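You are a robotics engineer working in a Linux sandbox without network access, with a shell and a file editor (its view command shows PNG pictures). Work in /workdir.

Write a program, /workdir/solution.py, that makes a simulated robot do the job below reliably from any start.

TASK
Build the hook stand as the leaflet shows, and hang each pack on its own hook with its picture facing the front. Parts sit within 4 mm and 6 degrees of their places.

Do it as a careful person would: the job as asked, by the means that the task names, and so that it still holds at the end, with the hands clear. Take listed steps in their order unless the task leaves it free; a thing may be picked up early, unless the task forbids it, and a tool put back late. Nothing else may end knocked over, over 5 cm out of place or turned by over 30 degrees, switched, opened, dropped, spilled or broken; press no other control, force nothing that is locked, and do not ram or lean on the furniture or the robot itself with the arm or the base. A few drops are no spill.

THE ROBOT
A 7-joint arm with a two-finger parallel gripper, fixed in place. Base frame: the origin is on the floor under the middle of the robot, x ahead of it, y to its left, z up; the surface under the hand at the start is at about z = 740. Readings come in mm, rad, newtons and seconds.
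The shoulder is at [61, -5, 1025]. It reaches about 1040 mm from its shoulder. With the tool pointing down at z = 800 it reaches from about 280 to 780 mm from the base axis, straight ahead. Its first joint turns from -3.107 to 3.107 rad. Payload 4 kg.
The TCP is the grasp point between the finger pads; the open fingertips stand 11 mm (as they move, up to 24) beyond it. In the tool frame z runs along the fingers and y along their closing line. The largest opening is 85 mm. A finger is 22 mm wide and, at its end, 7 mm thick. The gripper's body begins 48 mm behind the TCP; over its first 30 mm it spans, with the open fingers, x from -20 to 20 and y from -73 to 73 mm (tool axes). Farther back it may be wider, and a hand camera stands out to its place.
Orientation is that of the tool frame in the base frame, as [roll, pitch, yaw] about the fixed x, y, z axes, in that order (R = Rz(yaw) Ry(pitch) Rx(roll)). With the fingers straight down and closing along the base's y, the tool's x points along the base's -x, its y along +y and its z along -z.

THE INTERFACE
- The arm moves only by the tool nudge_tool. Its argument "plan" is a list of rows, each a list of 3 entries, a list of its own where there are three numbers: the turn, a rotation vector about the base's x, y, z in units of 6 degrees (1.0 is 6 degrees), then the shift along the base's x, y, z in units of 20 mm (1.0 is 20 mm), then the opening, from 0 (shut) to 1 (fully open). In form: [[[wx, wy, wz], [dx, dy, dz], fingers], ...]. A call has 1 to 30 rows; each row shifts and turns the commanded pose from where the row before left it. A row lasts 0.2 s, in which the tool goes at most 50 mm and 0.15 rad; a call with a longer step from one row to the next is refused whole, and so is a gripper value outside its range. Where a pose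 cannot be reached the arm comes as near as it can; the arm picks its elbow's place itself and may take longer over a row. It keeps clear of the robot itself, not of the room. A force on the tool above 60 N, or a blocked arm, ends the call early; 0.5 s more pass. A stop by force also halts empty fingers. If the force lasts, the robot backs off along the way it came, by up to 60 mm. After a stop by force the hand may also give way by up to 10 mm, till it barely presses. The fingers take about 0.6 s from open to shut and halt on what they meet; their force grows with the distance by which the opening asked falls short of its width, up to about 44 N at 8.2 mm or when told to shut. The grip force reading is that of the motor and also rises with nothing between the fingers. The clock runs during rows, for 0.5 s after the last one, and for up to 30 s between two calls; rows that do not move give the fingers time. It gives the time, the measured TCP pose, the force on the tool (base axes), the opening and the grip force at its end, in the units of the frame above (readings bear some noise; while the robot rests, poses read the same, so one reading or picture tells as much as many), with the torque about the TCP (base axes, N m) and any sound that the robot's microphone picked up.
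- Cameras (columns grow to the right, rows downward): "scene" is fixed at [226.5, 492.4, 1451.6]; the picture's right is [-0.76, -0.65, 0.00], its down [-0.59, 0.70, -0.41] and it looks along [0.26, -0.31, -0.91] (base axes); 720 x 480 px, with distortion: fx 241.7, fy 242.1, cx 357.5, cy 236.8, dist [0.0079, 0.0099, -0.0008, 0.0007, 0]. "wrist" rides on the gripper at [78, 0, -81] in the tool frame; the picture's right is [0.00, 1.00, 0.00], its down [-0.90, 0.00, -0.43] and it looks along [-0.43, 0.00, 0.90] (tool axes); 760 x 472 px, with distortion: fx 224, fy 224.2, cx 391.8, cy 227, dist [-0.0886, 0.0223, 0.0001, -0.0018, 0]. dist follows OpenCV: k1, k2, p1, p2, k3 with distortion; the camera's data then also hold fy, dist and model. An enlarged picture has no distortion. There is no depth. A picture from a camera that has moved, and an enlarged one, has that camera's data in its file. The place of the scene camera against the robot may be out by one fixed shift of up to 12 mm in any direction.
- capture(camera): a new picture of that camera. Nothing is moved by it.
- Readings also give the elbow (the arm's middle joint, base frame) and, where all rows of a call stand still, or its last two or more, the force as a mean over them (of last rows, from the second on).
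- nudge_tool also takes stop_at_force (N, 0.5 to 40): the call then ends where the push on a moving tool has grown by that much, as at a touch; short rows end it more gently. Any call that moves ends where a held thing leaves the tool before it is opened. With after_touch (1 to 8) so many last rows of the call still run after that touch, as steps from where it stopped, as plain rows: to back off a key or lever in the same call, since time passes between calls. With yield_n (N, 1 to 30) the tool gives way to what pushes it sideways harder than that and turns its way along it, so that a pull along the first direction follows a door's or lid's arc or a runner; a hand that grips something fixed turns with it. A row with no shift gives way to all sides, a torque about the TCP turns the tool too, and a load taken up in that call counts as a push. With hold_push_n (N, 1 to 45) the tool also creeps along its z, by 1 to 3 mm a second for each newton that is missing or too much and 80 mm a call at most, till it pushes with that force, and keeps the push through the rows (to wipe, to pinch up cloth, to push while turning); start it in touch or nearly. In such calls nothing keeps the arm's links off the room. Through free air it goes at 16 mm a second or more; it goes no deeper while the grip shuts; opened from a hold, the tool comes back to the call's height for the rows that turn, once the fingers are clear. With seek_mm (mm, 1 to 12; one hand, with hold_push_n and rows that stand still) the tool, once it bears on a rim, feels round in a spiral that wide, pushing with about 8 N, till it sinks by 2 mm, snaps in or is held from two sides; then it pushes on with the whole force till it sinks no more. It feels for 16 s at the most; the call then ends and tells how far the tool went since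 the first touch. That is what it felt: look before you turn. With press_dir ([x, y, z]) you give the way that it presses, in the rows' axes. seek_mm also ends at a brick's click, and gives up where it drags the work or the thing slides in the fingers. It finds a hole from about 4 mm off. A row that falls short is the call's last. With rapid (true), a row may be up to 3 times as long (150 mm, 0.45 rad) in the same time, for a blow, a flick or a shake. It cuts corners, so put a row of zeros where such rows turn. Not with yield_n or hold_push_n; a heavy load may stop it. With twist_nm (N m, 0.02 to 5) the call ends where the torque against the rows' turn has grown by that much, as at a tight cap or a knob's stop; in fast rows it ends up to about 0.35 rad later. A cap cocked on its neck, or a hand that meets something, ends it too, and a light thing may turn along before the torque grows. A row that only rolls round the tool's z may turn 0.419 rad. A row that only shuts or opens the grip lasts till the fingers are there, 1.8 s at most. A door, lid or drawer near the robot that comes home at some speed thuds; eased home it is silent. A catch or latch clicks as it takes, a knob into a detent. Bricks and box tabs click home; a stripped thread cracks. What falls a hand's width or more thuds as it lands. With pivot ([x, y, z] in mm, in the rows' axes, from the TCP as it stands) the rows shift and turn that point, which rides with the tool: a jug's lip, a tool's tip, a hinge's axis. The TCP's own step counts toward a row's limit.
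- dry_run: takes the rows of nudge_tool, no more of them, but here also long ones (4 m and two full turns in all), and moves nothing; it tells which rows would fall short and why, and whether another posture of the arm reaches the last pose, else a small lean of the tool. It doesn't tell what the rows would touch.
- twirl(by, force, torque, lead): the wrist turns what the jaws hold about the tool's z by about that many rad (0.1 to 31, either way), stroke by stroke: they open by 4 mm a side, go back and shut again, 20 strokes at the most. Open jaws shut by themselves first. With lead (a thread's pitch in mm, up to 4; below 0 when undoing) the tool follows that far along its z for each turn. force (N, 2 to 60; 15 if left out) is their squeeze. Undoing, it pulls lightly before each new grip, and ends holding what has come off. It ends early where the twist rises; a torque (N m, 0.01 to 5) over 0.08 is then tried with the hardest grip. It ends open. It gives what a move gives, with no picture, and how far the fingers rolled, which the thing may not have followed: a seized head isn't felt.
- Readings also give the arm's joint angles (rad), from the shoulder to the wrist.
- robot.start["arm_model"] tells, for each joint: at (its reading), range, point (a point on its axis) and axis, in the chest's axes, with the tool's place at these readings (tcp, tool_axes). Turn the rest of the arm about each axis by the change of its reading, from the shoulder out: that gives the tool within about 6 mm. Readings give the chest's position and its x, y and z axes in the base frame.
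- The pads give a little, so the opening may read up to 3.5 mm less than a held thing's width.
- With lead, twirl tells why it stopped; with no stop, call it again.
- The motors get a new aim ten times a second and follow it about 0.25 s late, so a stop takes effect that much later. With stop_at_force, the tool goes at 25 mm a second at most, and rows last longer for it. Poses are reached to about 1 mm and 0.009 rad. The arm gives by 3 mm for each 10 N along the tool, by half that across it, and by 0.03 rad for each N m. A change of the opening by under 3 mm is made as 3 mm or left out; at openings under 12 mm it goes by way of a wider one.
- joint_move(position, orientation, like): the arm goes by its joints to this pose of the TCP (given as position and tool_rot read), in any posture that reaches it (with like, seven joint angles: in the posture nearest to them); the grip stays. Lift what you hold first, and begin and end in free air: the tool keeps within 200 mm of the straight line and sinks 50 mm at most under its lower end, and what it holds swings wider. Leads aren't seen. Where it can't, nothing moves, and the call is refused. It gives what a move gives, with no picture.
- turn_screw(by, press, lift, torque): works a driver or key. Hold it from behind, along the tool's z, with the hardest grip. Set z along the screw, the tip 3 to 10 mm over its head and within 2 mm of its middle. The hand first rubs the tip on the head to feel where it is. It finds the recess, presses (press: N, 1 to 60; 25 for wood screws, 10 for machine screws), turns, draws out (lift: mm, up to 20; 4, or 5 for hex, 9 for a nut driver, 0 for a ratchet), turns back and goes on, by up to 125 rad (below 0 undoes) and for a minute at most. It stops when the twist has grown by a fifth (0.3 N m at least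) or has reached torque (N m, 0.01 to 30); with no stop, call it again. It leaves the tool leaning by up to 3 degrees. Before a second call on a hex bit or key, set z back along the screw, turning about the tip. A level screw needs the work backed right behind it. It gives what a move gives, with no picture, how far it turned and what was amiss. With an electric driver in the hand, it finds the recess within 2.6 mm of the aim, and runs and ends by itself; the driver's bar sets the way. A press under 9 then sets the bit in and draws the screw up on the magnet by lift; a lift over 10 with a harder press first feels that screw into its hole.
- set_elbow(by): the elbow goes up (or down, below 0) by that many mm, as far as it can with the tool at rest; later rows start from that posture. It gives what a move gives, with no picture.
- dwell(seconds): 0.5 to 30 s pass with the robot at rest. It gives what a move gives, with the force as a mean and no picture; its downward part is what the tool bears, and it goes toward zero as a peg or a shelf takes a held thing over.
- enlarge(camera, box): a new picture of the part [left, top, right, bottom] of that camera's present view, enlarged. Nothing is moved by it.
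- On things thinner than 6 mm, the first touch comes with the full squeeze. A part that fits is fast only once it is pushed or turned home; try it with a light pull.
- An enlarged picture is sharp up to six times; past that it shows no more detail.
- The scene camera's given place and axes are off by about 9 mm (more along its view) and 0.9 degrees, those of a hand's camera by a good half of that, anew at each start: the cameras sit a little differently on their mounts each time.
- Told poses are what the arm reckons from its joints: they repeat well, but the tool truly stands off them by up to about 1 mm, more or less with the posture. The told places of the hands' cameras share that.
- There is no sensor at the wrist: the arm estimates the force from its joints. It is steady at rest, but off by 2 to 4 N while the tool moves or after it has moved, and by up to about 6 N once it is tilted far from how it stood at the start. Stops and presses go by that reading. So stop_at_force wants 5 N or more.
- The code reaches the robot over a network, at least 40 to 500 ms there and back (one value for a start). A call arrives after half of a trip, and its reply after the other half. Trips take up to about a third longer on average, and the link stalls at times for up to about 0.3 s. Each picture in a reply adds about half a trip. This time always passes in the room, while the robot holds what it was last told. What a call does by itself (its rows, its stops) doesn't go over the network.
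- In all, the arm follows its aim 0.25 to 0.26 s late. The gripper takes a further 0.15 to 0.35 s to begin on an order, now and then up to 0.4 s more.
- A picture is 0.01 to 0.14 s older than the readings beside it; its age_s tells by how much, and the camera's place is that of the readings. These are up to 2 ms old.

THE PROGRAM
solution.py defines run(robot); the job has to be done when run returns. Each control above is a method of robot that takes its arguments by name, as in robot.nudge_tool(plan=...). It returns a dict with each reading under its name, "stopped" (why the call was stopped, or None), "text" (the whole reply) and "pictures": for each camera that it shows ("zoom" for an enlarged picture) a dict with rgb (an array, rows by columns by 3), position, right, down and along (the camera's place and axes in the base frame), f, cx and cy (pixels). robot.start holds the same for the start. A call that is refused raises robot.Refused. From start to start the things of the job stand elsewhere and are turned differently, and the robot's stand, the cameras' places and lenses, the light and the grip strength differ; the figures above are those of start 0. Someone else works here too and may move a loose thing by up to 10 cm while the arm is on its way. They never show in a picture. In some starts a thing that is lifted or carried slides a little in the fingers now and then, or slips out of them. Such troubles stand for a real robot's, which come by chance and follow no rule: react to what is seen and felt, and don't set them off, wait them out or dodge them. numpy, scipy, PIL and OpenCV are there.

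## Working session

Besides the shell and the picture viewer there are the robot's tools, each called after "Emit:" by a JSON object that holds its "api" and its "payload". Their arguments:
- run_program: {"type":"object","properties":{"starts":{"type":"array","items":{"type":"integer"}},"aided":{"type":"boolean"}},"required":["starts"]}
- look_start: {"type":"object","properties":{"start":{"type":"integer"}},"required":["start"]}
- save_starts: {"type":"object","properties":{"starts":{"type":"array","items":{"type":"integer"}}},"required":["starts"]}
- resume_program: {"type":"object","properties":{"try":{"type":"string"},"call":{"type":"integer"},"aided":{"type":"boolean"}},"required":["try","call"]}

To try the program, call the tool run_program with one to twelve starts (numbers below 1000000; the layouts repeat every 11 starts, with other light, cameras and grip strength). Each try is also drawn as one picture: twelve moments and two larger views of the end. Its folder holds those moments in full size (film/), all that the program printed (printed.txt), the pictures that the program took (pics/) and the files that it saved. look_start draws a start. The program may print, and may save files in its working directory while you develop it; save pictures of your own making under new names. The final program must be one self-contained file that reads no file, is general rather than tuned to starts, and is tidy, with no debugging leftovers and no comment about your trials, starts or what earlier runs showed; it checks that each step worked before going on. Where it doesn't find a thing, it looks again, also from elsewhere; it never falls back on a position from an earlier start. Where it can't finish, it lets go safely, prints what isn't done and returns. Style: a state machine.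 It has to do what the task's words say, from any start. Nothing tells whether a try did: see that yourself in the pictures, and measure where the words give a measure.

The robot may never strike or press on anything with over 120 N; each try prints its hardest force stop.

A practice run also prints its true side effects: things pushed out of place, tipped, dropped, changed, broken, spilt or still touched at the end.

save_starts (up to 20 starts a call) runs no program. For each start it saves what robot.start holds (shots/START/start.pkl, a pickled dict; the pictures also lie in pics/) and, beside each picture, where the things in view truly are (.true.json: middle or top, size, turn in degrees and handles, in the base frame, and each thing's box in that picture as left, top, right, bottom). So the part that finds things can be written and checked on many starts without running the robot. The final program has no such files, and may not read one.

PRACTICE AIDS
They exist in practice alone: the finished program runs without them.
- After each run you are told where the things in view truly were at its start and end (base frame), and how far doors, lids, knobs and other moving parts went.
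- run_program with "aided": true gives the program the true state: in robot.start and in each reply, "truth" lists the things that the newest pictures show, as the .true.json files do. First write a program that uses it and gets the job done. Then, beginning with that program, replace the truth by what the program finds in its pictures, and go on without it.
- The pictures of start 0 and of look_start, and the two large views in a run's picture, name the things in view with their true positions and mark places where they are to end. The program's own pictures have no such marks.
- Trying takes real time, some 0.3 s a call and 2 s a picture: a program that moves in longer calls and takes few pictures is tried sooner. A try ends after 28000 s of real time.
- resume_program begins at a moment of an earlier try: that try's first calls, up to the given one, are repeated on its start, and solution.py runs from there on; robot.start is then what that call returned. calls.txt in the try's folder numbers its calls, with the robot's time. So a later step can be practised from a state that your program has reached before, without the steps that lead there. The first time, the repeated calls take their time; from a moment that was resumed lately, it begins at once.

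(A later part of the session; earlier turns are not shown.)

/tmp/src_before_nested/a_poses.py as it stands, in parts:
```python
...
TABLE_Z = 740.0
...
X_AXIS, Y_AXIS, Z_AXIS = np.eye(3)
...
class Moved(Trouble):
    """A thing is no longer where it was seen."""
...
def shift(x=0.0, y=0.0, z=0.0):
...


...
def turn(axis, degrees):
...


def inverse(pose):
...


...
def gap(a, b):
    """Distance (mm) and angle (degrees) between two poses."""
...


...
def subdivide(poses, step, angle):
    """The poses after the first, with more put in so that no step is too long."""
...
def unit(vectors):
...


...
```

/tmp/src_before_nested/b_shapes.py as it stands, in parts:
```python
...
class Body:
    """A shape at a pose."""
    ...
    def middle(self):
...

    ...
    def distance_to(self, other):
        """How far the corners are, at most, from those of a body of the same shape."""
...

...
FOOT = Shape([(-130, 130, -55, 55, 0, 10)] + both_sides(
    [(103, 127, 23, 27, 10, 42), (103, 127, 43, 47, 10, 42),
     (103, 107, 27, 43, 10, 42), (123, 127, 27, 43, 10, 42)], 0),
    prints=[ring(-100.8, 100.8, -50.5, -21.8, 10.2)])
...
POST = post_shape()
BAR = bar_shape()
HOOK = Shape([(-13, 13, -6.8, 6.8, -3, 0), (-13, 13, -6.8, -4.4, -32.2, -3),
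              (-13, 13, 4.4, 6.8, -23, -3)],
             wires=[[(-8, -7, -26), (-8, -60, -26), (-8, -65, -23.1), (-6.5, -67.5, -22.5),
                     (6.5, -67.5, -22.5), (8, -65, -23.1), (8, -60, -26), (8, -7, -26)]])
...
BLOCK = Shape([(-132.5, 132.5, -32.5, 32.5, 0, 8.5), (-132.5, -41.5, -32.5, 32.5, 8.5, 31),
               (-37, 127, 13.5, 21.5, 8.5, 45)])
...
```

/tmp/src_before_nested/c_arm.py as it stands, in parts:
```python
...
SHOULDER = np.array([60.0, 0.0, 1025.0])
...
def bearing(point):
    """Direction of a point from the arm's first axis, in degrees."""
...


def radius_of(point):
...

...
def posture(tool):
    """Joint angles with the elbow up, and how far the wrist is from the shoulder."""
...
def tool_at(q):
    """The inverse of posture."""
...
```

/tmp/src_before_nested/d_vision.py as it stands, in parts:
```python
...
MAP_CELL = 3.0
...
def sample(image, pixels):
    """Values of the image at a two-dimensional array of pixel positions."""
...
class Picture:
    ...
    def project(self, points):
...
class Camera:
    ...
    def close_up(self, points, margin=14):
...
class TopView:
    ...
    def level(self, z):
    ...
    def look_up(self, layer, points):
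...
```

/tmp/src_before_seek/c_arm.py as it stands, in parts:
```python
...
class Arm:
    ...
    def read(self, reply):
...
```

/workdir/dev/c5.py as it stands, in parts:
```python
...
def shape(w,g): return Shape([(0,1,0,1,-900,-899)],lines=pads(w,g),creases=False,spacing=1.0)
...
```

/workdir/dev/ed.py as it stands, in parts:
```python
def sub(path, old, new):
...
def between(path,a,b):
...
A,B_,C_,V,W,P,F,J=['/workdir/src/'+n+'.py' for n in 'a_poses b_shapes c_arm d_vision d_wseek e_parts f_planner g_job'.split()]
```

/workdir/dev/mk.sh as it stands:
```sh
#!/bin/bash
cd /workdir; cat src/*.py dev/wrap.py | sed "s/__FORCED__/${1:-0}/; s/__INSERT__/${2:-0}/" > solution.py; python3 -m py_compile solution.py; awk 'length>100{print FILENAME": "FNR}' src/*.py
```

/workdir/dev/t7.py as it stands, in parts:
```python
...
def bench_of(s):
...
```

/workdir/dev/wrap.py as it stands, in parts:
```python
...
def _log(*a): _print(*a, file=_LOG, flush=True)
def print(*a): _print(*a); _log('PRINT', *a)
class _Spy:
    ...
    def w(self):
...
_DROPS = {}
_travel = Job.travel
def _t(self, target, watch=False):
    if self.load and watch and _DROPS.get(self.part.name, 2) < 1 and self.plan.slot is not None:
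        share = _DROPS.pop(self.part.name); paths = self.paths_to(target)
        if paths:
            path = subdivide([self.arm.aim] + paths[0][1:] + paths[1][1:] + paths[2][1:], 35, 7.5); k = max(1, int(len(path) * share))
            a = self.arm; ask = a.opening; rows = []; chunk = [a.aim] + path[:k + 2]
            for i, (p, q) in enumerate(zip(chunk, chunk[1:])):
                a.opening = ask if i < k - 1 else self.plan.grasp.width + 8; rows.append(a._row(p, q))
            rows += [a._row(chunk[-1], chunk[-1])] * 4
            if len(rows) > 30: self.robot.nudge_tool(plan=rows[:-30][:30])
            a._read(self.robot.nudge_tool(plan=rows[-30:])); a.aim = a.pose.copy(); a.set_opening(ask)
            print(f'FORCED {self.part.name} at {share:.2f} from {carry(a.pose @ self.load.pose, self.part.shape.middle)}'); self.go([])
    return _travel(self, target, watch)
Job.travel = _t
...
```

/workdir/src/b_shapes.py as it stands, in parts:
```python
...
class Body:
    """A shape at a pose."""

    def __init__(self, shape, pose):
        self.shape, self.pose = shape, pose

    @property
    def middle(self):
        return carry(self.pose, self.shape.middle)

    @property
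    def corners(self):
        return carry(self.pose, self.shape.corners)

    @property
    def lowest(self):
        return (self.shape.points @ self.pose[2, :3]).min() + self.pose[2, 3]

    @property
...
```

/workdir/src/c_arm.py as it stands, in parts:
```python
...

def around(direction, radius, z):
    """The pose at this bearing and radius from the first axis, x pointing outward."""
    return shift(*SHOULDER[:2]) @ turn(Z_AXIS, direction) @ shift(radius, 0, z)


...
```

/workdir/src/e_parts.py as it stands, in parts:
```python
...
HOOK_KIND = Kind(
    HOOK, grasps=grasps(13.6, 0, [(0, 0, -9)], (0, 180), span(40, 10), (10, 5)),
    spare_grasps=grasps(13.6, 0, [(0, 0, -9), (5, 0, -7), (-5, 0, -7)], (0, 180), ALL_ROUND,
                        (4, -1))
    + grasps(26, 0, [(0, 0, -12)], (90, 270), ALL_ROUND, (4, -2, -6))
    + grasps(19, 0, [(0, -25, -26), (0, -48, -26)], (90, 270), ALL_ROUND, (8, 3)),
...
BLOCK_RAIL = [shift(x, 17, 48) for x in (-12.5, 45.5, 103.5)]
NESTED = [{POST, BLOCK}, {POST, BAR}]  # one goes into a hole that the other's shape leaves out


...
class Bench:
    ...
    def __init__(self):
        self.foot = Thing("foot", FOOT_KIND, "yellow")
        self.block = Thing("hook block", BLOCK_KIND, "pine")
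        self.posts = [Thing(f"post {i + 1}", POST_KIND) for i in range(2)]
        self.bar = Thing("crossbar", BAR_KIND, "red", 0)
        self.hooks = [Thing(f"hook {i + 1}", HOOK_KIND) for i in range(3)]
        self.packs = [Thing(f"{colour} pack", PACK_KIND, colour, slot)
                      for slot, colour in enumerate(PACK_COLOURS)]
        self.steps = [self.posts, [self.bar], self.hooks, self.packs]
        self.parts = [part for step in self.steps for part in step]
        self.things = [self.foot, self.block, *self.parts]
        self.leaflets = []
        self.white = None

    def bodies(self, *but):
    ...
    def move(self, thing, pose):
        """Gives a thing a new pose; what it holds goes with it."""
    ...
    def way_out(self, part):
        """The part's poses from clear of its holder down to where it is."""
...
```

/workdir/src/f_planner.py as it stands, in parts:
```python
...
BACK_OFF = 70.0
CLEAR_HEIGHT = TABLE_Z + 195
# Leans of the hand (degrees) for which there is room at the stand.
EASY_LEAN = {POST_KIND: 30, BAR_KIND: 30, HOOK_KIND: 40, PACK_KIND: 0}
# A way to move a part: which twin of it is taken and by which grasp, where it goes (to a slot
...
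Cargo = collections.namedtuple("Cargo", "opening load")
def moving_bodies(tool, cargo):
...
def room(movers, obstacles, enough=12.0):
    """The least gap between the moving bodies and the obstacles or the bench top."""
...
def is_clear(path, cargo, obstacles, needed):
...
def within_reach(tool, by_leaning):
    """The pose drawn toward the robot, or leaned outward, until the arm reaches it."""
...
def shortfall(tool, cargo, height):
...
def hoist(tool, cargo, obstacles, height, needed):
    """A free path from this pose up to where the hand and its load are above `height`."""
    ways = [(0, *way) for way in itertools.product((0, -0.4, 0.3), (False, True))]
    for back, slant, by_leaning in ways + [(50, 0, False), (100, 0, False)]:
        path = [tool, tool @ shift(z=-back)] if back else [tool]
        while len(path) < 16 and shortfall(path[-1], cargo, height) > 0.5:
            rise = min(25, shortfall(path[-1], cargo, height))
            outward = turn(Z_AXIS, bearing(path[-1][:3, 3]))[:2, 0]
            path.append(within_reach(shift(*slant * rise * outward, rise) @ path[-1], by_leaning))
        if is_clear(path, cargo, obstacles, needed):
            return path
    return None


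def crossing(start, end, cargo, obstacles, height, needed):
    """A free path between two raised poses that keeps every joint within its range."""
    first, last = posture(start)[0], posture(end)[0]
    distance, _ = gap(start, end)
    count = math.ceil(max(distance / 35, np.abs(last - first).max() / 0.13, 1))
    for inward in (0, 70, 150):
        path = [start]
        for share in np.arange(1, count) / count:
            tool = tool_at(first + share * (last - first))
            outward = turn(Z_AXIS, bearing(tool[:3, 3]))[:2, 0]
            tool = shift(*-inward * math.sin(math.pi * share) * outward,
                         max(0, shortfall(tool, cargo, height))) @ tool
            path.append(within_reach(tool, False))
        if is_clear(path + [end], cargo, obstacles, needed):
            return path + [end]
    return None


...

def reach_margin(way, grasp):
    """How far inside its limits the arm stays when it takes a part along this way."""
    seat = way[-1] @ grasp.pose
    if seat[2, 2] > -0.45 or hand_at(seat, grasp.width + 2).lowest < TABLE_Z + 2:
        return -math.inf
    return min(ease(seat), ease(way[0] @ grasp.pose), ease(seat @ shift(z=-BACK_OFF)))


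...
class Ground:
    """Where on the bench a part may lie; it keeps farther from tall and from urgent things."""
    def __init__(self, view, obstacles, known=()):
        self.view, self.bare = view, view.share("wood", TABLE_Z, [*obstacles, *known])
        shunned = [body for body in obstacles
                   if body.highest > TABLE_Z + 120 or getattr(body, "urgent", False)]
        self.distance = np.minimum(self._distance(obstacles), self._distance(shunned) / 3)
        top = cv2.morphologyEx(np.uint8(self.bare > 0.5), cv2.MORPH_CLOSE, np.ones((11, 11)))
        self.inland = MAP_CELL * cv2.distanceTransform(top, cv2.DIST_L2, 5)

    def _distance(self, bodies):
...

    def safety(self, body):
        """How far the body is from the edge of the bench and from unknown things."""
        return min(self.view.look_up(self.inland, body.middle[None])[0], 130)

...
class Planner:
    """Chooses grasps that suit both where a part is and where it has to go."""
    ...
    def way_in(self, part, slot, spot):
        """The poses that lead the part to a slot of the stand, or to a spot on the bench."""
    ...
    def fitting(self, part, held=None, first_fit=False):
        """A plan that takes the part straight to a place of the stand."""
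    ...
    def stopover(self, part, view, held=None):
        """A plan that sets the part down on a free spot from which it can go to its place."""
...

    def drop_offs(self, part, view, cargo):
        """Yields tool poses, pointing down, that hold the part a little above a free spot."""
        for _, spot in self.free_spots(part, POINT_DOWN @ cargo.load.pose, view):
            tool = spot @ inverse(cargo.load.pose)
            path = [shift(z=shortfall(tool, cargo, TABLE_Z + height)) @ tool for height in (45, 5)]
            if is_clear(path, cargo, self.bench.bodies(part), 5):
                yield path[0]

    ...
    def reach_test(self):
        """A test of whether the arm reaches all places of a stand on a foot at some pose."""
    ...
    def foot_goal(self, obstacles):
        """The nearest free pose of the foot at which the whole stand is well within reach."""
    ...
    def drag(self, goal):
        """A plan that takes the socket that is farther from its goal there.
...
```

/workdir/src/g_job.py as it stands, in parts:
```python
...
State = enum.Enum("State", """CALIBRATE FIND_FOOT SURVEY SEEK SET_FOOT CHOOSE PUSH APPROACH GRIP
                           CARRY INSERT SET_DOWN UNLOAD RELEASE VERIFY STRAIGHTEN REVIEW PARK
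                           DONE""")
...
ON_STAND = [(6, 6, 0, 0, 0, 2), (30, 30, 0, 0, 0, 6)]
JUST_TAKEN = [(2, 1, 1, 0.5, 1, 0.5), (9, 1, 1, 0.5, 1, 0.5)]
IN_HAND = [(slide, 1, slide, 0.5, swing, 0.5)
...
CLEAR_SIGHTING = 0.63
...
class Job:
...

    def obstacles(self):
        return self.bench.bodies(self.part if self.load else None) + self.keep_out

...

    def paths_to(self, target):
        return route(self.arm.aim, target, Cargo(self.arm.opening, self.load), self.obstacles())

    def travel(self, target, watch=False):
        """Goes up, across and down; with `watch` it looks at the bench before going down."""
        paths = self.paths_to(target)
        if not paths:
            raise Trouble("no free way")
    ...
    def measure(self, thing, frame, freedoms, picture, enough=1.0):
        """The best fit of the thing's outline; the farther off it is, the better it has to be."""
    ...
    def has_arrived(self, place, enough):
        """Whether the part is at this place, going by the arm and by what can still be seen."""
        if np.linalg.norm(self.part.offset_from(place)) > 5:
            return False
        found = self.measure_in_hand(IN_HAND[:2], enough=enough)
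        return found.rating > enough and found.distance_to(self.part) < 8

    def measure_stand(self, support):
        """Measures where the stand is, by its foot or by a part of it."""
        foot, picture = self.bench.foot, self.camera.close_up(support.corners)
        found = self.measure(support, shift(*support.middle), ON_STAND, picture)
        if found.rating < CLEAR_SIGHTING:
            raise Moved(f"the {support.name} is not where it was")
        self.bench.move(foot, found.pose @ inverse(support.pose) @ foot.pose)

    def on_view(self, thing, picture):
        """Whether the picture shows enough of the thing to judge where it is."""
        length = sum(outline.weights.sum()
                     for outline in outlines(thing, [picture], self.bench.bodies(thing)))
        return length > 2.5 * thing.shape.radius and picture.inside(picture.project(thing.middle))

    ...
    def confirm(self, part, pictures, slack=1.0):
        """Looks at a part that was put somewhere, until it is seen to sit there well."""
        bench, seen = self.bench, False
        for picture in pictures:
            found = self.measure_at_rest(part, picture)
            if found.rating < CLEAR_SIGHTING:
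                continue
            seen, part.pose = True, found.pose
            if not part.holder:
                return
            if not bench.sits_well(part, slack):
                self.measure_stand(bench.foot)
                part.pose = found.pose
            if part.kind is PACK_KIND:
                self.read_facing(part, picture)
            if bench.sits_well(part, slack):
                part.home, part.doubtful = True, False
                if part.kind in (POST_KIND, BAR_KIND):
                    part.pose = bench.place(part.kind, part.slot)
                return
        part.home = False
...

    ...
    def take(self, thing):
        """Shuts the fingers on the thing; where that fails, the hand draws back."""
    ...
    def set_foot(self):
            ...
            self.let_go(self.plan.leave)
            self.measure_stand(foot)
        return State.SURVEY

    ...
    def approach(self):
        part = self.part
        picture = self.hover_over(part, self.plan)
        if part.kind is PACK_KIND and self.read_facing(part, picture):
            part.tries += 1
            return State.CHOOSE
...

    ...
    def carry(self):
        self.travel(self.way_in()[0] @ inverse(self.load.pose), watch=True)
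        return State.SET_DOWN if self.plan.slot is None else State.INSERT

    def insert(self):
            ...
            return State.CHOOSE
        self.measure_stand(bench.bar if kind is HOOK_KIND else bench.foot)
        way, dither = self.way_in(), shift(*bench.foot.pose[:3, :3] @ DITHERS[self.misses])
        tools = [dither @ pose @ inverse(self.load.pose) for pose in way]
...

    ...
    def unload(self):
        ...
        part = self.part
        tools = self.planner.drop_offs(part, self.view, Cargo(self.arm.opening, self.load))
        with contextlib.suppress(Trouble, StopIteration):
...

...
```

```bash
cd /workdir; cat src/b_shapes.py | sed -n 95,208p; cat src/a_poses.py | sed -n 1,109p; ls runs/*/survey*.pkl | wc -l; cat dev/ed.py
```

```text
        back = inverse(self.pose)
        near = beyond / np.linalg.norm(points - eye, axis=1)
        eye = carry(back, eye)
        slope = 1 / (carry(back, points) - eye + 1e-9).T[:, None].copy()
        low, high = (self.shape.boxes + [0.2, -0.2] - eye[:, None]).T[..., None].copy() * slope
        enter, leave = np.minimum(low, high).max(0), np.maximum(low, high).min(0)
        return ((near < enter) & (enter < leave) & (enter < 1)).any(0)

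    def clearance(self, other, enough=30.0):
        """The gap to another body, told up to `enough`."""
        least = enough
        if math.dist(self.middle, other.middle) > self.shape.radius + other.shape.radius + least:
            return least
        for a, b in ((self, other), (other, self)):
            relative = inverse(b.pose) @ a.pose
            corners, boxes = carry(relative, a.shape.corners), b.shape.boxes
            boxes = boxes[((boxes[..., 0] < corners.max(0) + abs(least))
                           & (boxes[..., 1] > corners.min(0) - abs(least))).all(1)]
            if not len(boxes):
                continue
            bounds = np.dstack([boxes[..., 0].min(0), boxes[..., 1].max(0)])
            points = carry(relative, a.shape.points)
            points = points[box_distance(points, bounds) < least]
            if len(points):
                least = min(least, box_distance(points, boxes).min())
        return least


def fingertip(opening):
    """How far the fingertips stand beyond the TCP."""
    return math.sqrt(57.5 ** 2 - (opening / 2 - 5.5) ** 2) - 33


@functools.lru_cache(maxsize=None)
def hand_shape(opening):
    half, tip = opening / 2, fingertip(opening)
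    finger = [(-11, 11, half, half + 7.5, tip - 37.5, tip),
              (-9, 9, half + 7, half + 13, tip - 38, tip - 17),
              (-13.5, 13.5, half + 2, half + 19, tip - 46, tip - 36),
              (-13.5, 13.5, half + 19, half + 25, tip - 46, tip - 41),
              (-13.5, 13.5, half + 2, half + 31, tip - 57, tip - 45.5)]
    for share in np.linspace(0, 1, 5):
        y, z = 13.2 + share * (half - 5.5), -77.5 + share * (tip + 33)
        finger.append((-19.5, 19.5, y - 5.5, y + 5.5, z - 6, z + 6))
        y, z = 62 + share * (half - 37), -87 + share * (tip + 34)
        finger.append((-13.5, 13.5, y - 7, y + 7, z - 8, z + 6))
    body = [(-37.5, 37.5, -37.5, 37.5, -150, -63), (-47, 47, -47, 47, -350, -150),
            (-62, -37, -18, 18, -135, -95), (40, 85, -46, 46, -175, -140),
            (37, 68, -13, 13, -125, -95), (68, 101, -13, 13, -110, -75)]
    return Shape(both_sides(finger, 1) + body, spacing=5.0)


def hand_at(tool, opening):
    return Body(hand_shape(round(opening)), tool)


def pads_shape():
    """The lines of the open finger pads that the hand camera sees against any background."""
    half, tip, lines = FULL_OPENING / 2 + 0.1, fingertip(FULL_OPENING + 0.2), []
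    near, base = tip - 5, tip - 37.35
    for side in (-1, 1):
        face, rubber, back = side * half, side * (half + 1.6), side * (half + 6.65)
        lines += [[(10.9, back, near), (10.9, back, base), (10.9, rubber, base),
                   (10.9, rubber, near)], [(-7, face, tip), (7, face, tip)],
                  [(-10.9, face, near), (-10.9, face, base), (-10.9, rubber, base)]]
    return Shape(both_sides([(-10.9, 10.9, half, half + 6.65, base, tip)], 1), lines=lines,
                 creases=False, spacing=1.0)


def post_shape():
    levels = [ring(-r, r, -r, r, z) for r, z in ((5, -75), (7.5, -71), (7.5, 71), (5, 75))]
    return Shape([(-7.5, 7.5, -7.5, 7.5, -71, 71), (-5, 5, -5, 5, -75, 75)],
                 lines=levels + list(zip(*levels))[:4], creases=False)


def bar_shape():
    """A web with slanted teeth between the notches, and a cap at each end."""
    teeth = [(14, 21), (15.8, 25.2), (56.2, 25.2), (58, 21),
             (86, 21), (87.8, 25.2), (101.2, 25.2), (103, 21)]
    teeth = [(-x, z) for x, z in teeth[::-1]] + teeth
    lines = [[(x, -4, z), (x, 4, z)] for x, z in teeth]
    for side in (-1, 1):
        cap = [ring(side * 103.1, side * 127, -11.9, 11.9, z) for z in (0, 25)]
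        lines += [[(x, side * 4, z) for x, z in teeth], [(-103, side * 4, 1), (103, side * 4, 1)],
                  *cap, *list(zip(*cap))[:4]]
    return Shape([(-103, 103, -4, 4, 1, 21)] + both_sides(
        [(103.1, 127, -11.9, 11.9, 0, 25), (15.8, 56.2, -4, 4, 21, 25.2),
         (87.8, 101.2, -4, 4, 21, 25.2)], 0), lines=lines, creases=False)


def leaflet_shape():
    """A leaning sheet whose lower edge lies along x, with steps of boxes under it."""
    steps = [(-210, 210, 0.53 * z + 1, 193, z - 12, z) for z in range(12, 265, 12)]
    sheet = [(-210, 0, 0), (210, 0, 0), (210, 140, 264), (-210, 140, 264), (-210, 0, 0)]
    return Shape(steps, lines=[sheet], creases=False, spacing=5.0)


# The front of every part faces its own -y.
FOOT = Shape([(-130, 130, -55, 55, 0, 10)] + both_sides(
    [(103, 127, 23, 27, 10, 42), (103, 127, 43, 47, 10, 42),
     (103, 107, 27, 43, 10, 42), (123, 127, 27, 43, 10, 42)], 0),
    prints=[ring(-100.8, 100.8, -50.5, -21.8, 10.2)])
PADS = pads_shape()
POST = post_shape()
BAR = bar_shape()
HOOK = Shape([(-13, 13, -6.8, 6.8, -3, 0), (-13, 13, -6.8, -4.4, -32.2, -3),
              (-13, 13, 4.4, 6.8, -23, -3)],
             wires=[[(-8, -7, -26), (-8, -60, -26), (-8, -65, -23.1), (-6.5, -67.5, -22.5),
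                     (6.5, -67.5, -22.5), (8, -65, -23.1), (8, -60, -26), (8, -7, -26)]])
PACK = Shape([(-22.8, 22.8, -10.9, 10.9, 0, 74.6), (-23, 23, -0.9, 0.9, 74.6, 83.8),
              (-23, 23, -0.9, 0.9, 94, 104)] + both_sides([(14, 23, -0.9, 0.9, 83.8, 94)], 0))
BLOCK = Shape([(-132.5, 132.5, -32.5, 32.5, 0, 8.5), (-132.5, -41.5, -32.5, 32.5, 8.5, 31),
               (-37, 127, 13.5, 21.5, 8.5, 45)])
LEAFLET = leaflet_shape()
"""Builds the hook stand from its parts and hangs the three packs on it.

The hand camera is calibrated on the fingers.  Every part is then measured by
fitting its outline to pictures: where it lies, how it sits in the fingers, and where
it has come to rest.  Lengths are in mm and poses are 4x4 matrices in the base frame.
"""
import collections
import contextlib
import dataclasses
import enum
import functools
import itertools
import math

import cv2
import numpy as np
from scipy.optimize import least_squares
from scipy.spatial.transform import Rotation

TABLE_Z = 740.0
FULL_OPENING = 85.0
X_AXIS, Y_AXIS, Z_AXIS = np.eye(3)


class Trouble(Exception):
    """A step did not go as planned."""


class Moved(Trouble):
    """A thing is no longer where it was seen."""


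# ----------------------------------------------------------------------------- poses

def shift(x=0.0, y=0.0, z=0.0):
    pose = np.eye(4)
    pose[:3, 3] = x, y, z
    return pose


def twist(step):
    """The pose made of the shift step[:3] and the rotation vector step[3:] (rad)."""
    pose = shift(*step[:3])
    pose[:3, :3] = cv2.Rodrigues(np.array(step[3:], float))[0]
    return pose


def turn(axis, degrees):
    return twist([0, 0, 0, *(math.radians(degrees) * np.asarray(axis))])


def inverse(pose):
    back = np.eye(4)
    back[:3, :3] = pose[:3, :3].T
    back[:3, 3] = -pose[:3, :3].T @ pose[:3, 3]
    return back


def carry(pose, points):
    return np.asarray(points, float) @ pose[:3, :3].T + pose[:3, 3]


def heading(pose):
    """Direction of a pose's x axis seen from above, in degrees."""
    return math.degrees(math.atan2(pose[1, 0], pose[0, 0]))


def laid_flat(pose):
    return shift(*pose[:2, 3], TABLE_Z) @ turn(Z_AXIS, heading(pose))


def rotation_between(a, b):
    """The rotation vector, in the outer frame, that turns pose a into pose b."""
    return Rotation.from_matrix(b[:3, :3] @ a[:3, :3].T).as_rotvec()


def gap(a, b):
    """Distance (mm) and angle (degrees) between two poses."""
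    cosine = (np.sum(a[:3, :3] * b[:3, :3]) - 1) / 2
    return np.linalg.norm(a[:3, 3] - b[:3, 3]), math.degrees(math.acos(np.clip(cosine, -1, 1)))


def blend(a, b, share):
    pose = twist([0, 0, 0, *(share * rotation_between(a, b))]) @ a
    pose[:3, 3] = a[:3, 3] + share * (b[:3, 3] - a[:3, 3])
    return pose


def subdivide(poses, step, angle):
    """The poses after the first, with more put in so that no step is too long."""
    dense = []
    for a, b in zip(poses, poses[1:]):
        distance, turned = gap(a, b)
        count = max(1, math.ceil(max(distance / step, turned / angle)))
        dense += [blend(a, b, (i + 1) / count) for i in range(count)]
    return dense


def unit(vectors):
    return vectors / np.maximum(np.linalg.norm(vectors, axis=-1, keepdims=True), 1e-9)


def grid(*axes):
    return np.array(list(itertools.product(*axes)), float)


def span(reach, step):
    count = int(round(reach / step))
    return np.arange(-count, count + 1) * step
267
def sub(path, old, new):
    s=open(path).read(); assert s.count(old)==1,(path,old,s.count(old)); open(path,'w').write(s.replace(old,new))
def between(path,a,b):
    s=open(path).read(); i=s.index(a); return s[i:s.index(b,i)]
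A,B_,C_,V,W,P,F,J=['/workdir/src/'+n+'.py' for n in 'a_poses b_shapes c_arm d_vision d_wseek e_parts f_planner g_job'.split()]
```

```bash
cd /workdir; cp -r src dev/src_036; cat > dev/e40.py <<'EOF'
exec(open('/workdir/dev/ed.py').read())
# crossing on an arc, low routes
sub(F, between(F,'def crossing(','def reach_margin('), '''def swings(start, end, cargo):
    """Yields ways between two poses on which the joints turn about evenly.

    With a load, the first keeps the tool on an arc round the robot, and so over the bench.
    """
    first, last = posture(start)[0], posture(end)[0]
    count = math.ceil(max(gap(start, end)[0] / 35, np.abs(last - first).max() / 0.13, 1))
    steps = [(share, tool_at(first + share * (last - first)))
             for share in np.arange(1, count) / count]
    if cargo.load:
        here, there = (np.array([bearing(point), radius_of(point), point[2]])
                       for point in (start[:3, 3], end[:3, 3]))
        yield [shift(*around(*here + share * (there - here))[:3, 3] - tool[:3, 3]) @ tool
               for share, tool in steps]
    for inward in (0, 70, 150):
        yield [shift(*-inward * math.sin(math.pi * share) * outward(tool)) @ tool
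               for share, tool in steps]


def crossing(start, end, cargo, obstacles, height, needed):
    """A free path between two raised poses that keeps every joint within its range."""
    for tools in swings(start, end, cargo):
        raised = [shift(z=max(0, shortfall(tool, cargo, height))) @ tool for tool in tools]
        path = [start, *(within_reach(tool, False) for tool in raised), end]
        if is_clear(path, cargo, obstacles, needed):
            return path
    return None


def route(start, end, cargo, obstacles, ceilings=(math.inf, math.inf)):
    """Three paths, up, across and down, that lead from one pose to another; or None.

    The way across lies above all things, unless the ceilings keep its two ends lower.
    """
    clear = max([CLEAR_HEIGHT] + [body.highest + 12 for body in obstacles if body.shape is BAR])
    heights = np.minimum(clear, ceilings)
    needed = min(room(moving_bodies(tool, cargo), obstacles, 9) for tool in (start, end)) - 1.5
    up, down = (hoist(tool, cargo, obstacles, height, needed)
                or hoist(tool, cargo, obstacles, height, min(needed, 1.5))
                for tool, height in zip((start, end), heights))
    across = up and down and crossing(up[-1], down[-1], cargo, obstacles, min(heights), needed)
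    return (up, across, down[::-1]) if across else None


''')
sub(F, '''            outward = turn(Z_AXIS, bearing(path[-1][:3, 3]))[:2, 0]
            path.append(within_reach(shift(*slant * rise * outward, rise) @ path[-1], by_leaning))
''','''            step = shift(*slant * rise * outward(path[-1]), rise)
            path.append(within_reach(step @ path[-1], by_leaning))
''')
sub(C_, '''def around(direction''', '''def outward(pose):
    """The level direction that leads from the first axis to the pose."""
    return unit(pose[:2, 3] - SHOULDER[:2])


def around(direction''')
sub(F, '''CLEAR_HEIGHT = TABLE_Z + 195
''','''CLEAR_HEIGHT = TABLE_Z + 195
UNKNOWN_HEIGHT = TABLE_Z + 150  # how tall the other things on the bench are taken to be
''')
sub(F, '''        top = cv2.morphologyEx(np.uint8(self.bare > 0.5), cv2.MORPH_CLOSE, np.ones((11, 11)))
        self.inland = MAP_CELL * cv2.distanceTransform(top, cv2.DIST_L2, 5)
''','''        self.top = cv2.morphologyEx(np.uint8(self.bare > 0.5), cv2.MORPH_CLOSE, np.ones((11, 11)))
        self.inland = MAP_CELL * cv2.distanceTransform(self.top, cv2.DIST_L2, 5)

    @functools.cached_property
    def unknown(self):
        """A mask of what lies within the outline of the bench top and is not known."""
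        solid = cv2.morphologyEx(self.top, cv2.MORPH_OPEN, np.ones((15, 15)))
        rims = cv2.findContours(solid, cv2.RETR_EXTERNAL, cv2.CHAIN_APPROX_SIMPLE)[0]
        whole = cv2.fillConvexPoly(0 * solid, cv2.convexHull(max(rims, key=cv2.contourArea)), 1)
        blots = cv2.morphologyEx(whole & ~self.top, cv2.MORPH_OPEN, np.ones((9, 9)))
        return np.float32(cv2.dilate(blots, np.ones((13, 13))))
''')
sub(F, '''    def safety(self, body):''','''    def lets_pass(self, body):
        """Whether the body keeps away from unknown things."""
        points = carry(body.pose, body.shape.points[::4])
        return not (self.view.look_up(self.unknown, points) * (points[:, 2] < UNKNOWN_HEIGHT)).any()

    def safety(self, body):''')
sub(F, '''    def drop_offs(self''','''    def low_route(self, part, view, start, end, cargo, to_bench):
        """A route that lifts the part no sooner and no higher than need be; or None.

        What falls from higher up may bounce off the bench.
        """
        obstacles = self.bench.bodies(part)
        ground = Ground(view, obstacles, self.bench.vacated)
        for low in TABLE_Z + np.array([50, 80, 115]):
            paths = route(start, end, cargo, obstacles, (low, low if to_bench else math.inf))
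            if (paths and is_clear(paths[1], cargo, obstacles, 22)
                    and all(ground.lets_pass(body)
                            for tool in paths[1] for body in moving_bodies(tool, cargo))):
                return paths
        return None

    def drop_offs(self''')
sub(P, '''        self.leaflets = []
''','''        self.leaflets = []
        self.vacated = []  # the parts as they lay when they were taken
''')
sub(P, '''NESTED = [{POST, BLOCK}, {POST, BAR}]  # one goes into a hole that the other's shape leaves out
''','''NESTED = [{POST, BLOCK}, {POST, BAR}, {HOOK, BAR}]  # pairs that fit closely into one another
''')
sub(J, '''    def paths_to(self, target):
        return route(self.arm.aim, target, Cargo(self.arm.opening, self.load), self.obstacles())

    def travel(self, target, watch=False):
        """Goes up, across and down; with `watch` it looks at the bench before going down."""
        paths = self.paths_to(target)
''','''    def paths_to(self, target):
        return route(self.arm.aim, target, self.cargo, self.obstacles())

    def travel(self, target, watch=False, paths=None):
        """Goes up, across and down; with `watch` it looks at the bench before going down."""
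        paths = paths or self.paths_to(target)
''')
sub(J, '''    def obstacles(self):''','''    @property
    def cargo(self):
        return Cargo(self.arm.opening, self.load)

    def obstacles(self):''')
sub(J, "self.planner.drop_offs(part, self.view, Cargo(self.arm.opening, self.load))","self.planner.drop_offs(part, self.view, self.cargo)")
sub(J, '''        self.travel(self.way_in()[0] @ inverse(self.load.pose), watch=True)
        return State.SET_DOWN if self.plan.slot is None else State.INSERT
''','''        target, to_bench = self.way_in()[0] @ inverse(self.load.pose), self.plan.slot is None
        low = self.planner.low_route(self.part, self.view, self.arm.aim, target, self.cargo,
                                     to_bench)
        self.travel(target, watch=not (low and to_bench), paths=low)
        return State.SET_DOWN if to_bench else State.INSERT
''')
sub(J, '''        part = self.part
        self.take(part)
''','''        part = self.part
        self.take(part)
        self.bench.vacated.append(Body(part.shape, part.pose))
''')
# the stand by its foot, then the bar within its play
sub(J, between(J,'    def measure_stand(','    def on_view('), '''    def measure_stand(self):
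        foot = self.bench.foot
        found = self.measure(foot, shift(*foot.middle), ON_STAND, self.camera.close_up(foot.corners))
        if found.rating < CLEAR_SIGHTING:
            raise Moved("the foot is not where it was")
        self.bench.move(foot, found.pose)

    def measure_play(self):
        """Takes the stand to be where its bar shows it, which sways a little on the posts."""
        foot, bar = self.bench.foot, self.bench.bar
        found = self.measure(bar, shift(*bar.middle), BAR_SWAY, self.camera.close_up(bar.corners))
        if found.rating > CLEAR_SIGHTING and found.distance_to(bar) < 6:
            self.bench.move(foot, found.pose @ inverse(bar.pose) @ foot.pose)

''')
sub(J, '''JUST_TAKEN = [''','''BAR_SWAY = [(2, 3, 0, 0, 0, 1)]
JUST_TAKEN = [''')
sub(J, '''        self.measure_stand(bench.bar if kind is HOOK_KIND else bench.foot)
''','''        self.measure_stand()
        if kind is HOOK_KIND:
            self.measure_play()
''')
s=open(J).read().replace('self.measure_stand(bench.foot)','self.measure_stand()').replace('self.measure_stand(foot)','self.measure_stand()'); open(J,'w').write(s)
sub(J, "return found.rating > enough and found.distance_to(self.part) < 8","allowed = 5 if found.rating > 0.8 else 8\n        return found.rating > enough and found.distance_to(self.part) < allowed")
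sub('/workdir/dev/wrap.py','def _t(self, target, watch=False):','def _t(self, target, watch=False, paths=None):')
sub('/workdir/dev/wrap.py','''    if self.load and watch and _DROPS.get(self.part.name, 2) < 1 and self.plan.slot is not None:
        share = _DROPS.pop(self.part.name); paths = self.paths_to(target)
''','''    if self.load and (watch or paths): _log('  route', 'high' if not paths else [round(min(b.lowest for b in moving_bodies(t, self.cargo)) - TABLE_Z) for t in paths[1]])
    if self.load and watch and _DROPS.get(self.part.name, 2) < 1 and self.plan.slot is not None:
        share = _DROPS.pop(self.part.name); paths = paths or self.paths_to(target)
''')
sub('/workdir/dev/wrap.py','return _travel(self, target, watch)','return _travel(self, target, watch, paths)')
EOF
python3 dev/e40.py; bash dev/mk.sh; cat dev/t7.py | head -60; cat dev/cover.py | head -70
```

```text
src/g_job.py: 173
exec(open('/workdir/dev/lib.py').read())
NAMES={'foot':'stand foot','hook block':'hook block','crossbar':'crossbar','blue pack':'bag clip pack','green pack':'jar label pack','purple pack':'drying sachet pack'}
def bench_of(s):
    L=pickle.load(open(f'runs/008_start{s}/log.pkl','rb'))
    T={t['name']:t for l in L for t in l['truth']}
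    B=Bench()
    for th in (B.foot,B.block,B.bar,*B.packs): th.pose=tpose(T[NAMES[th.name]])
    for p,o in zip(B.posts+B.hooks,BLOCK_HOLES+BLOCK_RAIL): p.pose=B.block.pose@o; p.holder=B.block
    B.leaflets=[Body(LEAFLET,tpose(T['leaflet'],(0,-96,0)))]
    m=pickle.load(open(f'runs/008_start{s}/mount.pkl','rb'))
    P=[]
    for l in L[:3]:
        pose=shift(*l['position']); pose[:3,:3]=np.transpose([l['right'],l['down'],l['along']]); P.append(Picture(l,pose@m,[hand_at(l['tool'],l['width'])]))
    B.view=TopView(P,white_of(P))
    return B
def desc(part,plan,Pl):
    g=plan.grasp; lean=math.degrees(math.acos(min(1,abs(g.pose[2,2]))))*-np.sign(g.pose[2,0])*np.sign(g.pose[2,2])
    w=Pl.way_in(part,plan.slot,plan.spot)
    return f"{part.name[:2]}{plan.slot if plan.slot is not None else '_SPOT'} l{lean:.0f} c{g.cost:.0f} o{plan.take-g.width:.0f}/{plan.leave-g.width:.0f} e{ease(part.pose@plan.twin@g.pose):.0f}/{reach_margin(w,g):.0f}"
def simulate(B):
    Pl=Planner(B); line=''; ok=True
    if not Pl.reach_test()(B.foot.pose,6):
        g=Pl.foot_goal(B.bodies(B.foot))
        if g is None: line+='NOGOAL '
        else:
            line+='DRAG %.0f/%.0f '%gap(g,B.foot.pose)
            for k in range(2):
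                pl=Pl.drag(g)
                if pl is None: line+='NODRAG '; break
                B.move(B.foot,pl.spot)
    for step in B.steps:
        for k in range(8):
            parts=sorted([p for p in step if not p.home],key=lambda p:(p.slot!=1,radius_of(p.middle)))
            if not parts: break
            for part in parts:
                plan=Pl.fitting(part)
                if plan: break
            if not plan:
                for part in parts:
                    plan=Pl.stopover(part,B.view)
                    if plan: break
            if not plan:
                line+=f'| {part.name[:4]} NONE '; ok=False; part.slot=B.free_slots(part)[0]; part.pose=B.place(part.kind,part.slot); part.holder=B.foot; part.home=True; continue
            line+='| '+desc(part,plan,Pl)+' '; g=plan.grasp; part.pose=part.pose@plan.twin; w=Pl.way_in(part,plan.slot,plan.spot)
            if route(B.way_out(part)[0]@g.pose,w[0]@g.pose,Cargo(g.width,Body(part.shape,inverse(g.pose))),B.bodies(part)) is None: line+='NOROUTE '; ok=False
            part.pose=w[-1]; part.holder=None
            if plan.slot is not None: part.slot=plan.slot; part.holder=B.foot; part.home=True
            if route(w[-1]@g.pose@shift(z=-BACK_OFF),around(bearing(B.foot.middle),440,1100)@HALF_TURN@POINT_DOWN,Cargo(plan.leave,None),B.bodies()) is None: line+='NOLEAVE '; ok=False
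    return ok,line
if __name__=='__main__':
  for s in range(11):
    t0=time.time(); ok,line=simulate(bench_of(s)); print(s,line,round(time.time()-t0,1),flush=True)
exec(open('/workdir/dev/t7.py').read().split("if __name__")[0])
from scipy.spatial import ConvexHull
COM={id(POST):(0,0,0),id(BAR):(0,0,12),id(PACK):(0,0,38),id(HOOK):(0,-12,-17)}
def rests(shape):
    H=ConvexHull(shape.points); com=np.array(COM[id(shape)],float); rng=np.random.default_rng(0); out=[]
    for d in unit(rng.normal(size=(150,3))):
        for k in range(400):
            h=(shape.points[H.vertices]-com)@d; w=np.exp((h-h.max())/0.15); p=(w@(shape.points[H.vertices]-com))/w.sum()
            d=unit(d-0.004*unit(p-(p@d)*d)*min(1,np.linalg.norm(p-(p@d)*d))*(6 if k<300 else 0.5))
        out.append(d if shape is HOOK else np.eye(3)[np.abs(d).argmax()]*np.sign(d[np.abs(d).argmax()]))
    return out
RESTS={}
def fallen(part,xy,rng,B):
    if id(part.shape) not in RESTS: RESTS[id(part.shape)]=rests(part.shape)
    for _ in range(200):
        d=RESTS[id(part.shape)][rng.integers(150)]; T=np.eye(4); T[:3,:3]=Rotation.align_vectors([[0,0,-1]],[d])[0].as_matrix()
        b=Body(part.shape,turn(Z_AXIS,rng.uniform(0,360))@T); at=xy+rng.normal(size=2)*35
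        b.pose=shift(*(at-b.middle[:2]),TABLE_Z-b.lowest)@b.pose
        loc=carry(inverse(B.foot.pose),b.middle)
        if abs(loc[0])<120 and abs(loc[1])<45: b.pose=shift(z=10.05)@b.pose
        wood=B.view.look_up(B.view.wood,b.corners)
        if all(b.clearance(o)>=0 for o in B.bodies(part)) and B.view.look_up(B.view.share('wood',TABLE_Z,B.bodies()),b.middle[None])>0.5: return b.pose,d
    return None,None
def samples():
    out=[]
    for s in range(11):
        B=bench_of(s); B.view.wood=B.view.share('wood',TABLE_Z); Pl=Planner(B); rng=np.random.default_rng(s)
        if not Pl.reach_test()(B.foot.pose,6):
            g=Pl.foot_goal(B.bodies(B.foot))
            for k in range(2): B.move(B.foot,Pl.drag(g).spot)
        for step in B.steps:
            for k in range(len(step)):
                parts=sorted([p for p in step if not p.home],key=lambda p:(p.slot!=1,radius_of(p.middle)))
                plan=None
                for part in parts:
                    plan=Pl.fitting(part)
                    if plan: break
                slot=plan.slot if plan else B.free_slots(part)[0]; goal=B.place(part.kind,slot)
                a,b=part.middle[:2],Body(part.shape,B.way_to(goal,part.kind)[0]).middle[:2]
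                for j in range(3):
                    u=np.clip(rng.uniform(-0.25,1.25),0,1); pose,d=fallen(part,a+u*(b-a),rng,B)
                    if pose is not None:
                        out.append(dict(s=s,name=part.name,u=u,down=d,state=[(t.name,pose if t is part else t.pose,None if t is part else t.holder and t.holder.name,t.slot,t.home) for t in B.things]))
                part.pose=goal; part.slot=slot; part.holder=B.foot; part.home=True
    return out
_B={}
def restore(c):
    if c['s'] not in _B: _B[c['s']]=bench_of(c['s'])
    B=_B[c['s']]; N={t.name:t for t in B.things}
    for n,p,h,slot,home in c['state']:
        t=N[n]; t.pose=p; t.holder=N.get(h); t.slot=slot; t.home=home; t.tries=0; t.facing_known=True; t.pushes=[]
    N[c['name']].tries=1
    if not hasattr(B,'first'): B.first=[Body(t.shape,t.pose) for t in bench_of(c['s']).bodies()]
    for p in B.view.pictures:
        if not hasattr(p,'fixed'): p._masks['wood']=np.maximum(p.mask('wood',B.view.white),1-uncovered(p,B.first)); p.fixed=1
    return B,N[c['name']]
def routes(B,part,plan,Pl):
    g=plan.grasp; w=Pl.way_in(part,plan.slot,plan.spot); out=B.way_out(part)[0]@plan.twin; pose=part.pose@plan.twin
    a=route(around(bearing(B.foot.middle),440,1100)@HALF_TURN@POINT_DOWN,pose@g.pose@shift(z=-BACK_OFF),Cargo(plan.take,None),B.bodies())
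    b=route(out@g.pose,w[0]@g.pose,Cargo(g.width,Body(part.shape,inverse(g.pose))),B.bodies(part))
    return ('' if a else '!hover')+('' if b else '!carry')
def chain(c):
    B,lost=restore(c); line=[]
    for t in B.things: t.urgent=t is lost
    job=Job.__new__(Job); job.bench=B; job.planner=Pl=Planner(B); job.view=B.view; job.load=None; job.straightened=True; B.foot.tries=9
    wanted=[p for p in B.parts if p.home]+[lost]
    for k in range(24):
        if all(p.home for p in wanted): return line
        state=job.choose(); part=job.part; plan=job.plan if part else None; tag='' if part is lost or not part else part.name[:2]+':'
        if state is State.PARK: return line+['NONE']
```

```bash
cd /workdir; python3 - <<'EOF'
exec(open('/workdir/dev/ed.py').read())
sub(J,'''        foot = self.bench.foot
        found = self.measure(foot, shift(*foot.middle), ON_STAND, self.camera.close_up(foot.corners))
''','''        foot, picture = self.bench.foot, self.camera.close_up(self.bench.foot.corners)
        found = self.measure(foot, shift(*foot.middle), ON_STAND, picture)
''')
EOF
bash dev/mk.sh; sed -n 70,100p dev/cover.py; cat dev/covsum.py
cat > dev/t40.py <<'EOF'
exec(open('/workdir/dev/t7.py').read().split("if __name__")[0])
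def hull_of(view):
    wood=np.uint8(view.share('wood',TABLE_Z)>0.6); wood=cv2.morphologyEx(wood,cv2.MORPH_OPEN,np.ones((5,5),np.uint8))
    n,lab,st,_=cv2.connectedComponentsWithStats(wood); k=1+st[1:,4].argmax()
    return cv2.convexHull(np.float32(view.cells[lab==k]))
def risk(paths,cargo,H):
    bs=[Body(cargo.load.shape,t@cargo.load.pose) for t in subdivide(paths[0]+paths[1][1:]+paths[2][1:],10,4)]
    r=np.array([(b.lowest-TABLE_Z)/max(1,cv2.pointPolygonTest(H,tuple(map(float,b.middle[:2])),True)) for b in bs])
    return f'{r.max():.1f}/{np.maximum(r-0.8,0).sum():.0f}'
if __name__=='__main__':
  ims=[]
  for s in range(11):
    B=bench_of(s); Pl=Planner(B); H=hull_of(B.view); line=''; t0=time.time()
    G=Ground(B.view,B.bodies()); p=B.view.pictures
    im=np.mean([sample(q.rgb,q.project(B.view.level(TABLE_Z))) for q in p],0)[:,:,::-1].copy(); im[...,2]=np.maximum(im[...,2],255*G.unknown); im[...,0]=np.where(G.top>0,im[...,0],200)
    ims.append(cv2.resize(np.uint8(im[::-1]),(400,400)))
    if not Pl.reach_test()(B.foot.pose,6):
        g=Pl.foot_goal(B.bodies(B.foot)); B.vacated.append(Body(FOOT,B.foot.pose))
        for k in range(2): B.move(B.foot,Pl.drag(g).spot)
    for step in B.steps:
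        for k in range(8):
            parts=sorted([p for p in step if not p.home],key=lambda p:(p.slot!=1,radius_of(p.middle)))
            if not parts: break
            for part in parts:
                plan=Pl.fitting(part)
                if plan: break
            if not plan:
                for part in parts:
                    plan=Pl.stopover(part,B.view)
                    if plan: break
            g=plan.grasp; part.pose=part.pose@plan.twin; w=Pl.way_in(part,plan.slot,plan.spot); B.vacated.append(Body(part.shape,part.pose))
            a,b,c=B.way_out(part)[0]@g.pose,w[0]@g.pose,Cargo(g.width,Body(part.shape,inverse(g.pose)))
            hi=route(a,b,c,B.bodies(part)); t1=time.time(); lo=Pl.low_route(part,B.view,a,b,c,plan.slot is None); t1=time.time()-t1
            line+=f"| {part.name[:2]}{'S' if plan.slot is None else ''} {hi and risk(hi,c,H)} "+(f"{-shortfall(lo[1][0],c,TABLE_Z):.0f} {risk(lo,c,H)}" if lo else '--')+' '
            part.pose=w[-1]; part.holder=None
            if plan.slot is not None: part.slot=plan.slot; part.holder=B.foot; part.home=True
    print(s,line,round(time.time()-t0),flush=True)
  ims.append(ims[0]*0); cv2.imwrite('v/a.jpg',np.vstack([np.hstack(ims[i:i+4]) for i in (0,4,8)]))
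EOF
export OMP_NUM_THREADS=1; timeout 560 python3 dev/t40.py
```

```text
        if state is State.PARK: return line+['NONE']
        if state is State.PUSH:
            d=plan.end[:3,3]-plan.start[:3,3]; part.pose=shift(*(d-7*unit(d)))@part.pose; low=Body(part.shape,shift(z=TABLE_Z-part.lowest)@part.pose)
            if low.clearance(B.foot)>0: part.pose=low.pose
            part.tries+=1; line.append(tag+'push'); continue
        part.pose=part.pose@inverse(plan.twin)
        line.append(tag+('fit' if plan.slot is not None else 'down')+routes(B,part,plan,Pl))
        part.urgent=False; part.pose=Pl.way_in(part,plan.slot,plan.spot)[-1]; part.home=plan.slot is not None; part.holder=B.foot if part.home else None
        if part.home: part.slot=plan.slot
        if part.kind is HOOK_KIND and abs(part.pose[2,1]+0.927)<0.01: part.pose=part.pose@turn(X_AXIS,22); part.pose=shift(z=TABLE_Z-part.lowest)@part.pose; line.append('topple')
    return line+['LOOP']
if __name__=='__main__':
    if sys.argv[1]=='make': S=samples(); pickle.dump(S,open('/workdir/dev/cover.pkl','wb')); print(len(S)); sys.exit()
    S=pickle.load(open('/workdir/dev/cover.pkl','rb')); idx=range(int(sys.argv[1]),len(S),2) if len(sys.argv)==2 else map(int,sys.argv[2:])
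    for i in idx:
        c=S[i]; t0=time.time(); r=chain(c); B,part=restore(c)
        print(i,c['s'],c['name'],'>'.join(r),f"r{radius_of(part.middle):.0f}",'down',c['down'].round(1),'foot',carry(inverse(B.foot.pose),part.middle).round(),'near',[(getattr(o,'name','leaf'),round(part.clearance(o))) for o in B.bodies(part) if part.clearance(o)<20],f'{time.time()-t0:.0f}s',flush=True)
import sys,re,collections,glob
C=collections.defaultdict(collections.Counter); bad=[]
for f in glob.glob('/tmp/cov?.txt'):
  for l in open(f):
    m=re.match(r'(\d+) (\d+) (post|crossbar|hook|\w+ pack)( \d)? (\S+) r',l)
    if not m: print('??',l[:100]); continue
    ch=m[5].split('>'); k='NONE' if ch[-1] in('NONE','LOOP') else 'dismantle' if any(':' in c for c in ch) else '>'.join(ch)
    if '!' in m[5]: k+='!'
    if 'NONE' in k or '!' in k or len(ch)>9: bad.append(l.strip()[:260])
    C[m[3].split()[-1]][k]+=1
for k in C: print(k,sum(C[k].values()),dict(C[k]))
print('\n'.join(bad))
0 | po 0.9/0 -- | po 0.7/0 80 0.7/0 | cr 2.3/20 -- | ho 2.5/35 -- | ho 1.5/13 -- | ho 1.0/4 80 0.9/2 | gr 1.3/7 -- | bl 1.6/14 80 1.2/4 | pu 2.1/23 50 1.1/5  4
1 | po 0.8/0 80 0.8/0 | po 0.8/0 80 0.8/0 | cr 2.4/24 115 1.4/6 | ho 1.3/11 115 0.8/0 | ho 1.0/3 -- | ho 0.8/0 80 1.1/7 | gr 1.2/6 -- | pu 1.5/16 50 1.0/5 | bl 1.6/13 80 1.1/2  3
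2 | po 1.0/1 80 1.0/1 | po 0.9/1 80 0.8/0 | cr 2.9/32 115 1.7/9 | ho 1.3/10 80 0.9/2 | ho 0.9/2 80 0.9/1 | ho 0.8/0 115 0.9/1 | pu 1.5/14 50 1.1/6 | bl 1.8/27 115 1.1/8 | grS 1.5/23 -- | gr 1.4/12 115 1.1/4  7
3 | po 0.8/0 80 0.8/0 | po 0.9/1 -- | cr 2.4/38 -- | ho 2.1/18 -- | ho 1.3/7 -- | ho 0.9/1 -- | pu 1.2/8 -- | bl 2.0/22 -- | grS 1.5/21 -- | gr 1.4/7 --  4
4 | po 0.8/0 80 0.8/0 | po 2.8/32 80 2.8/29 | cr 4.0/73 -- | ho 1.9/26 -- | ho 1.2/7 -- | ho 0.9/1 -- | gr 1.0/5 50 1.0/2 | pu 2.2/39 50 1.7/14 | blS 1.4/11 50 0.4/0 | bl 1.4/12 50 0.9/0  3
5 | po 0.8/0 -- | po 0.8/0 -- | cr 2.3/21 -- | ho 2.6/31 -- | ho 1.5/10 -- | ho 1.1/3 -- | gr 1.4/13 80 0.8/1 | bl 1.2/5 50 0.8/0 | pu 2.5/27 50 0.9/1  3
6 | po 1.0/2 80 0.8/0 | po 1.2/7 80 1.2/5 | cr 4.3/58 115 2.6/19 | ho 3.4/46 -- | ho 1.8/18 80 1.1/5 | ho 1.2/7 80 1.2/7 | gr 1.3/7 50 1.0/1 | bl 1.5/26 50 0.9/1 | pu 3.8/51 --  3
7 | po 0.9/0 80 0.8/0 | po 1.2/4 -- | cr 1.5/19 -- | ho 2.8/31 -- | ho 1.5/12 -- | ho 1.1/4 -- | pu 2.3/32 -- | bl 1.8/18 -- | grS 1.9/36 -- | gr 1.5/11 --  4
8 | po 1.1/3 80 1.1/2 | po 1.1/4 80 1.1/3 | cr 2.5/28 -- | ho 2.0/22 -- | ho 1.3/8 -- | ho 0.9/3 -- | pu 1.5/22 -- | bl 1.6/16 -- | grS 1.5/9 -- | gr 0.8/0 --  4
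9 | po 0.7/0 80 0.7/0 | po 1.0/3 80 1.0/2 | cr 1.5/15 80 0.8/0 | ho 1.5/10 -- | ho 1.0/3 -- | ho 0.8/0 80 1.0/2 | gr 1.7/13 -- | pu 1.4/13 80 0.9/1 | bl 1.1/5 80 0.9/1  3
10 | po 1.2/8 80 1.2/5 | po 0.9/0 80 0.9/0 | cr 1.7/18 -- | ho 2.1/24 -- | ho 1.3/7 -- | ho 0.9/1 -- | gr 1.6/15 -- | pu 3.0/41 -- | bl 1.7/13 115 1.0/2  3
```

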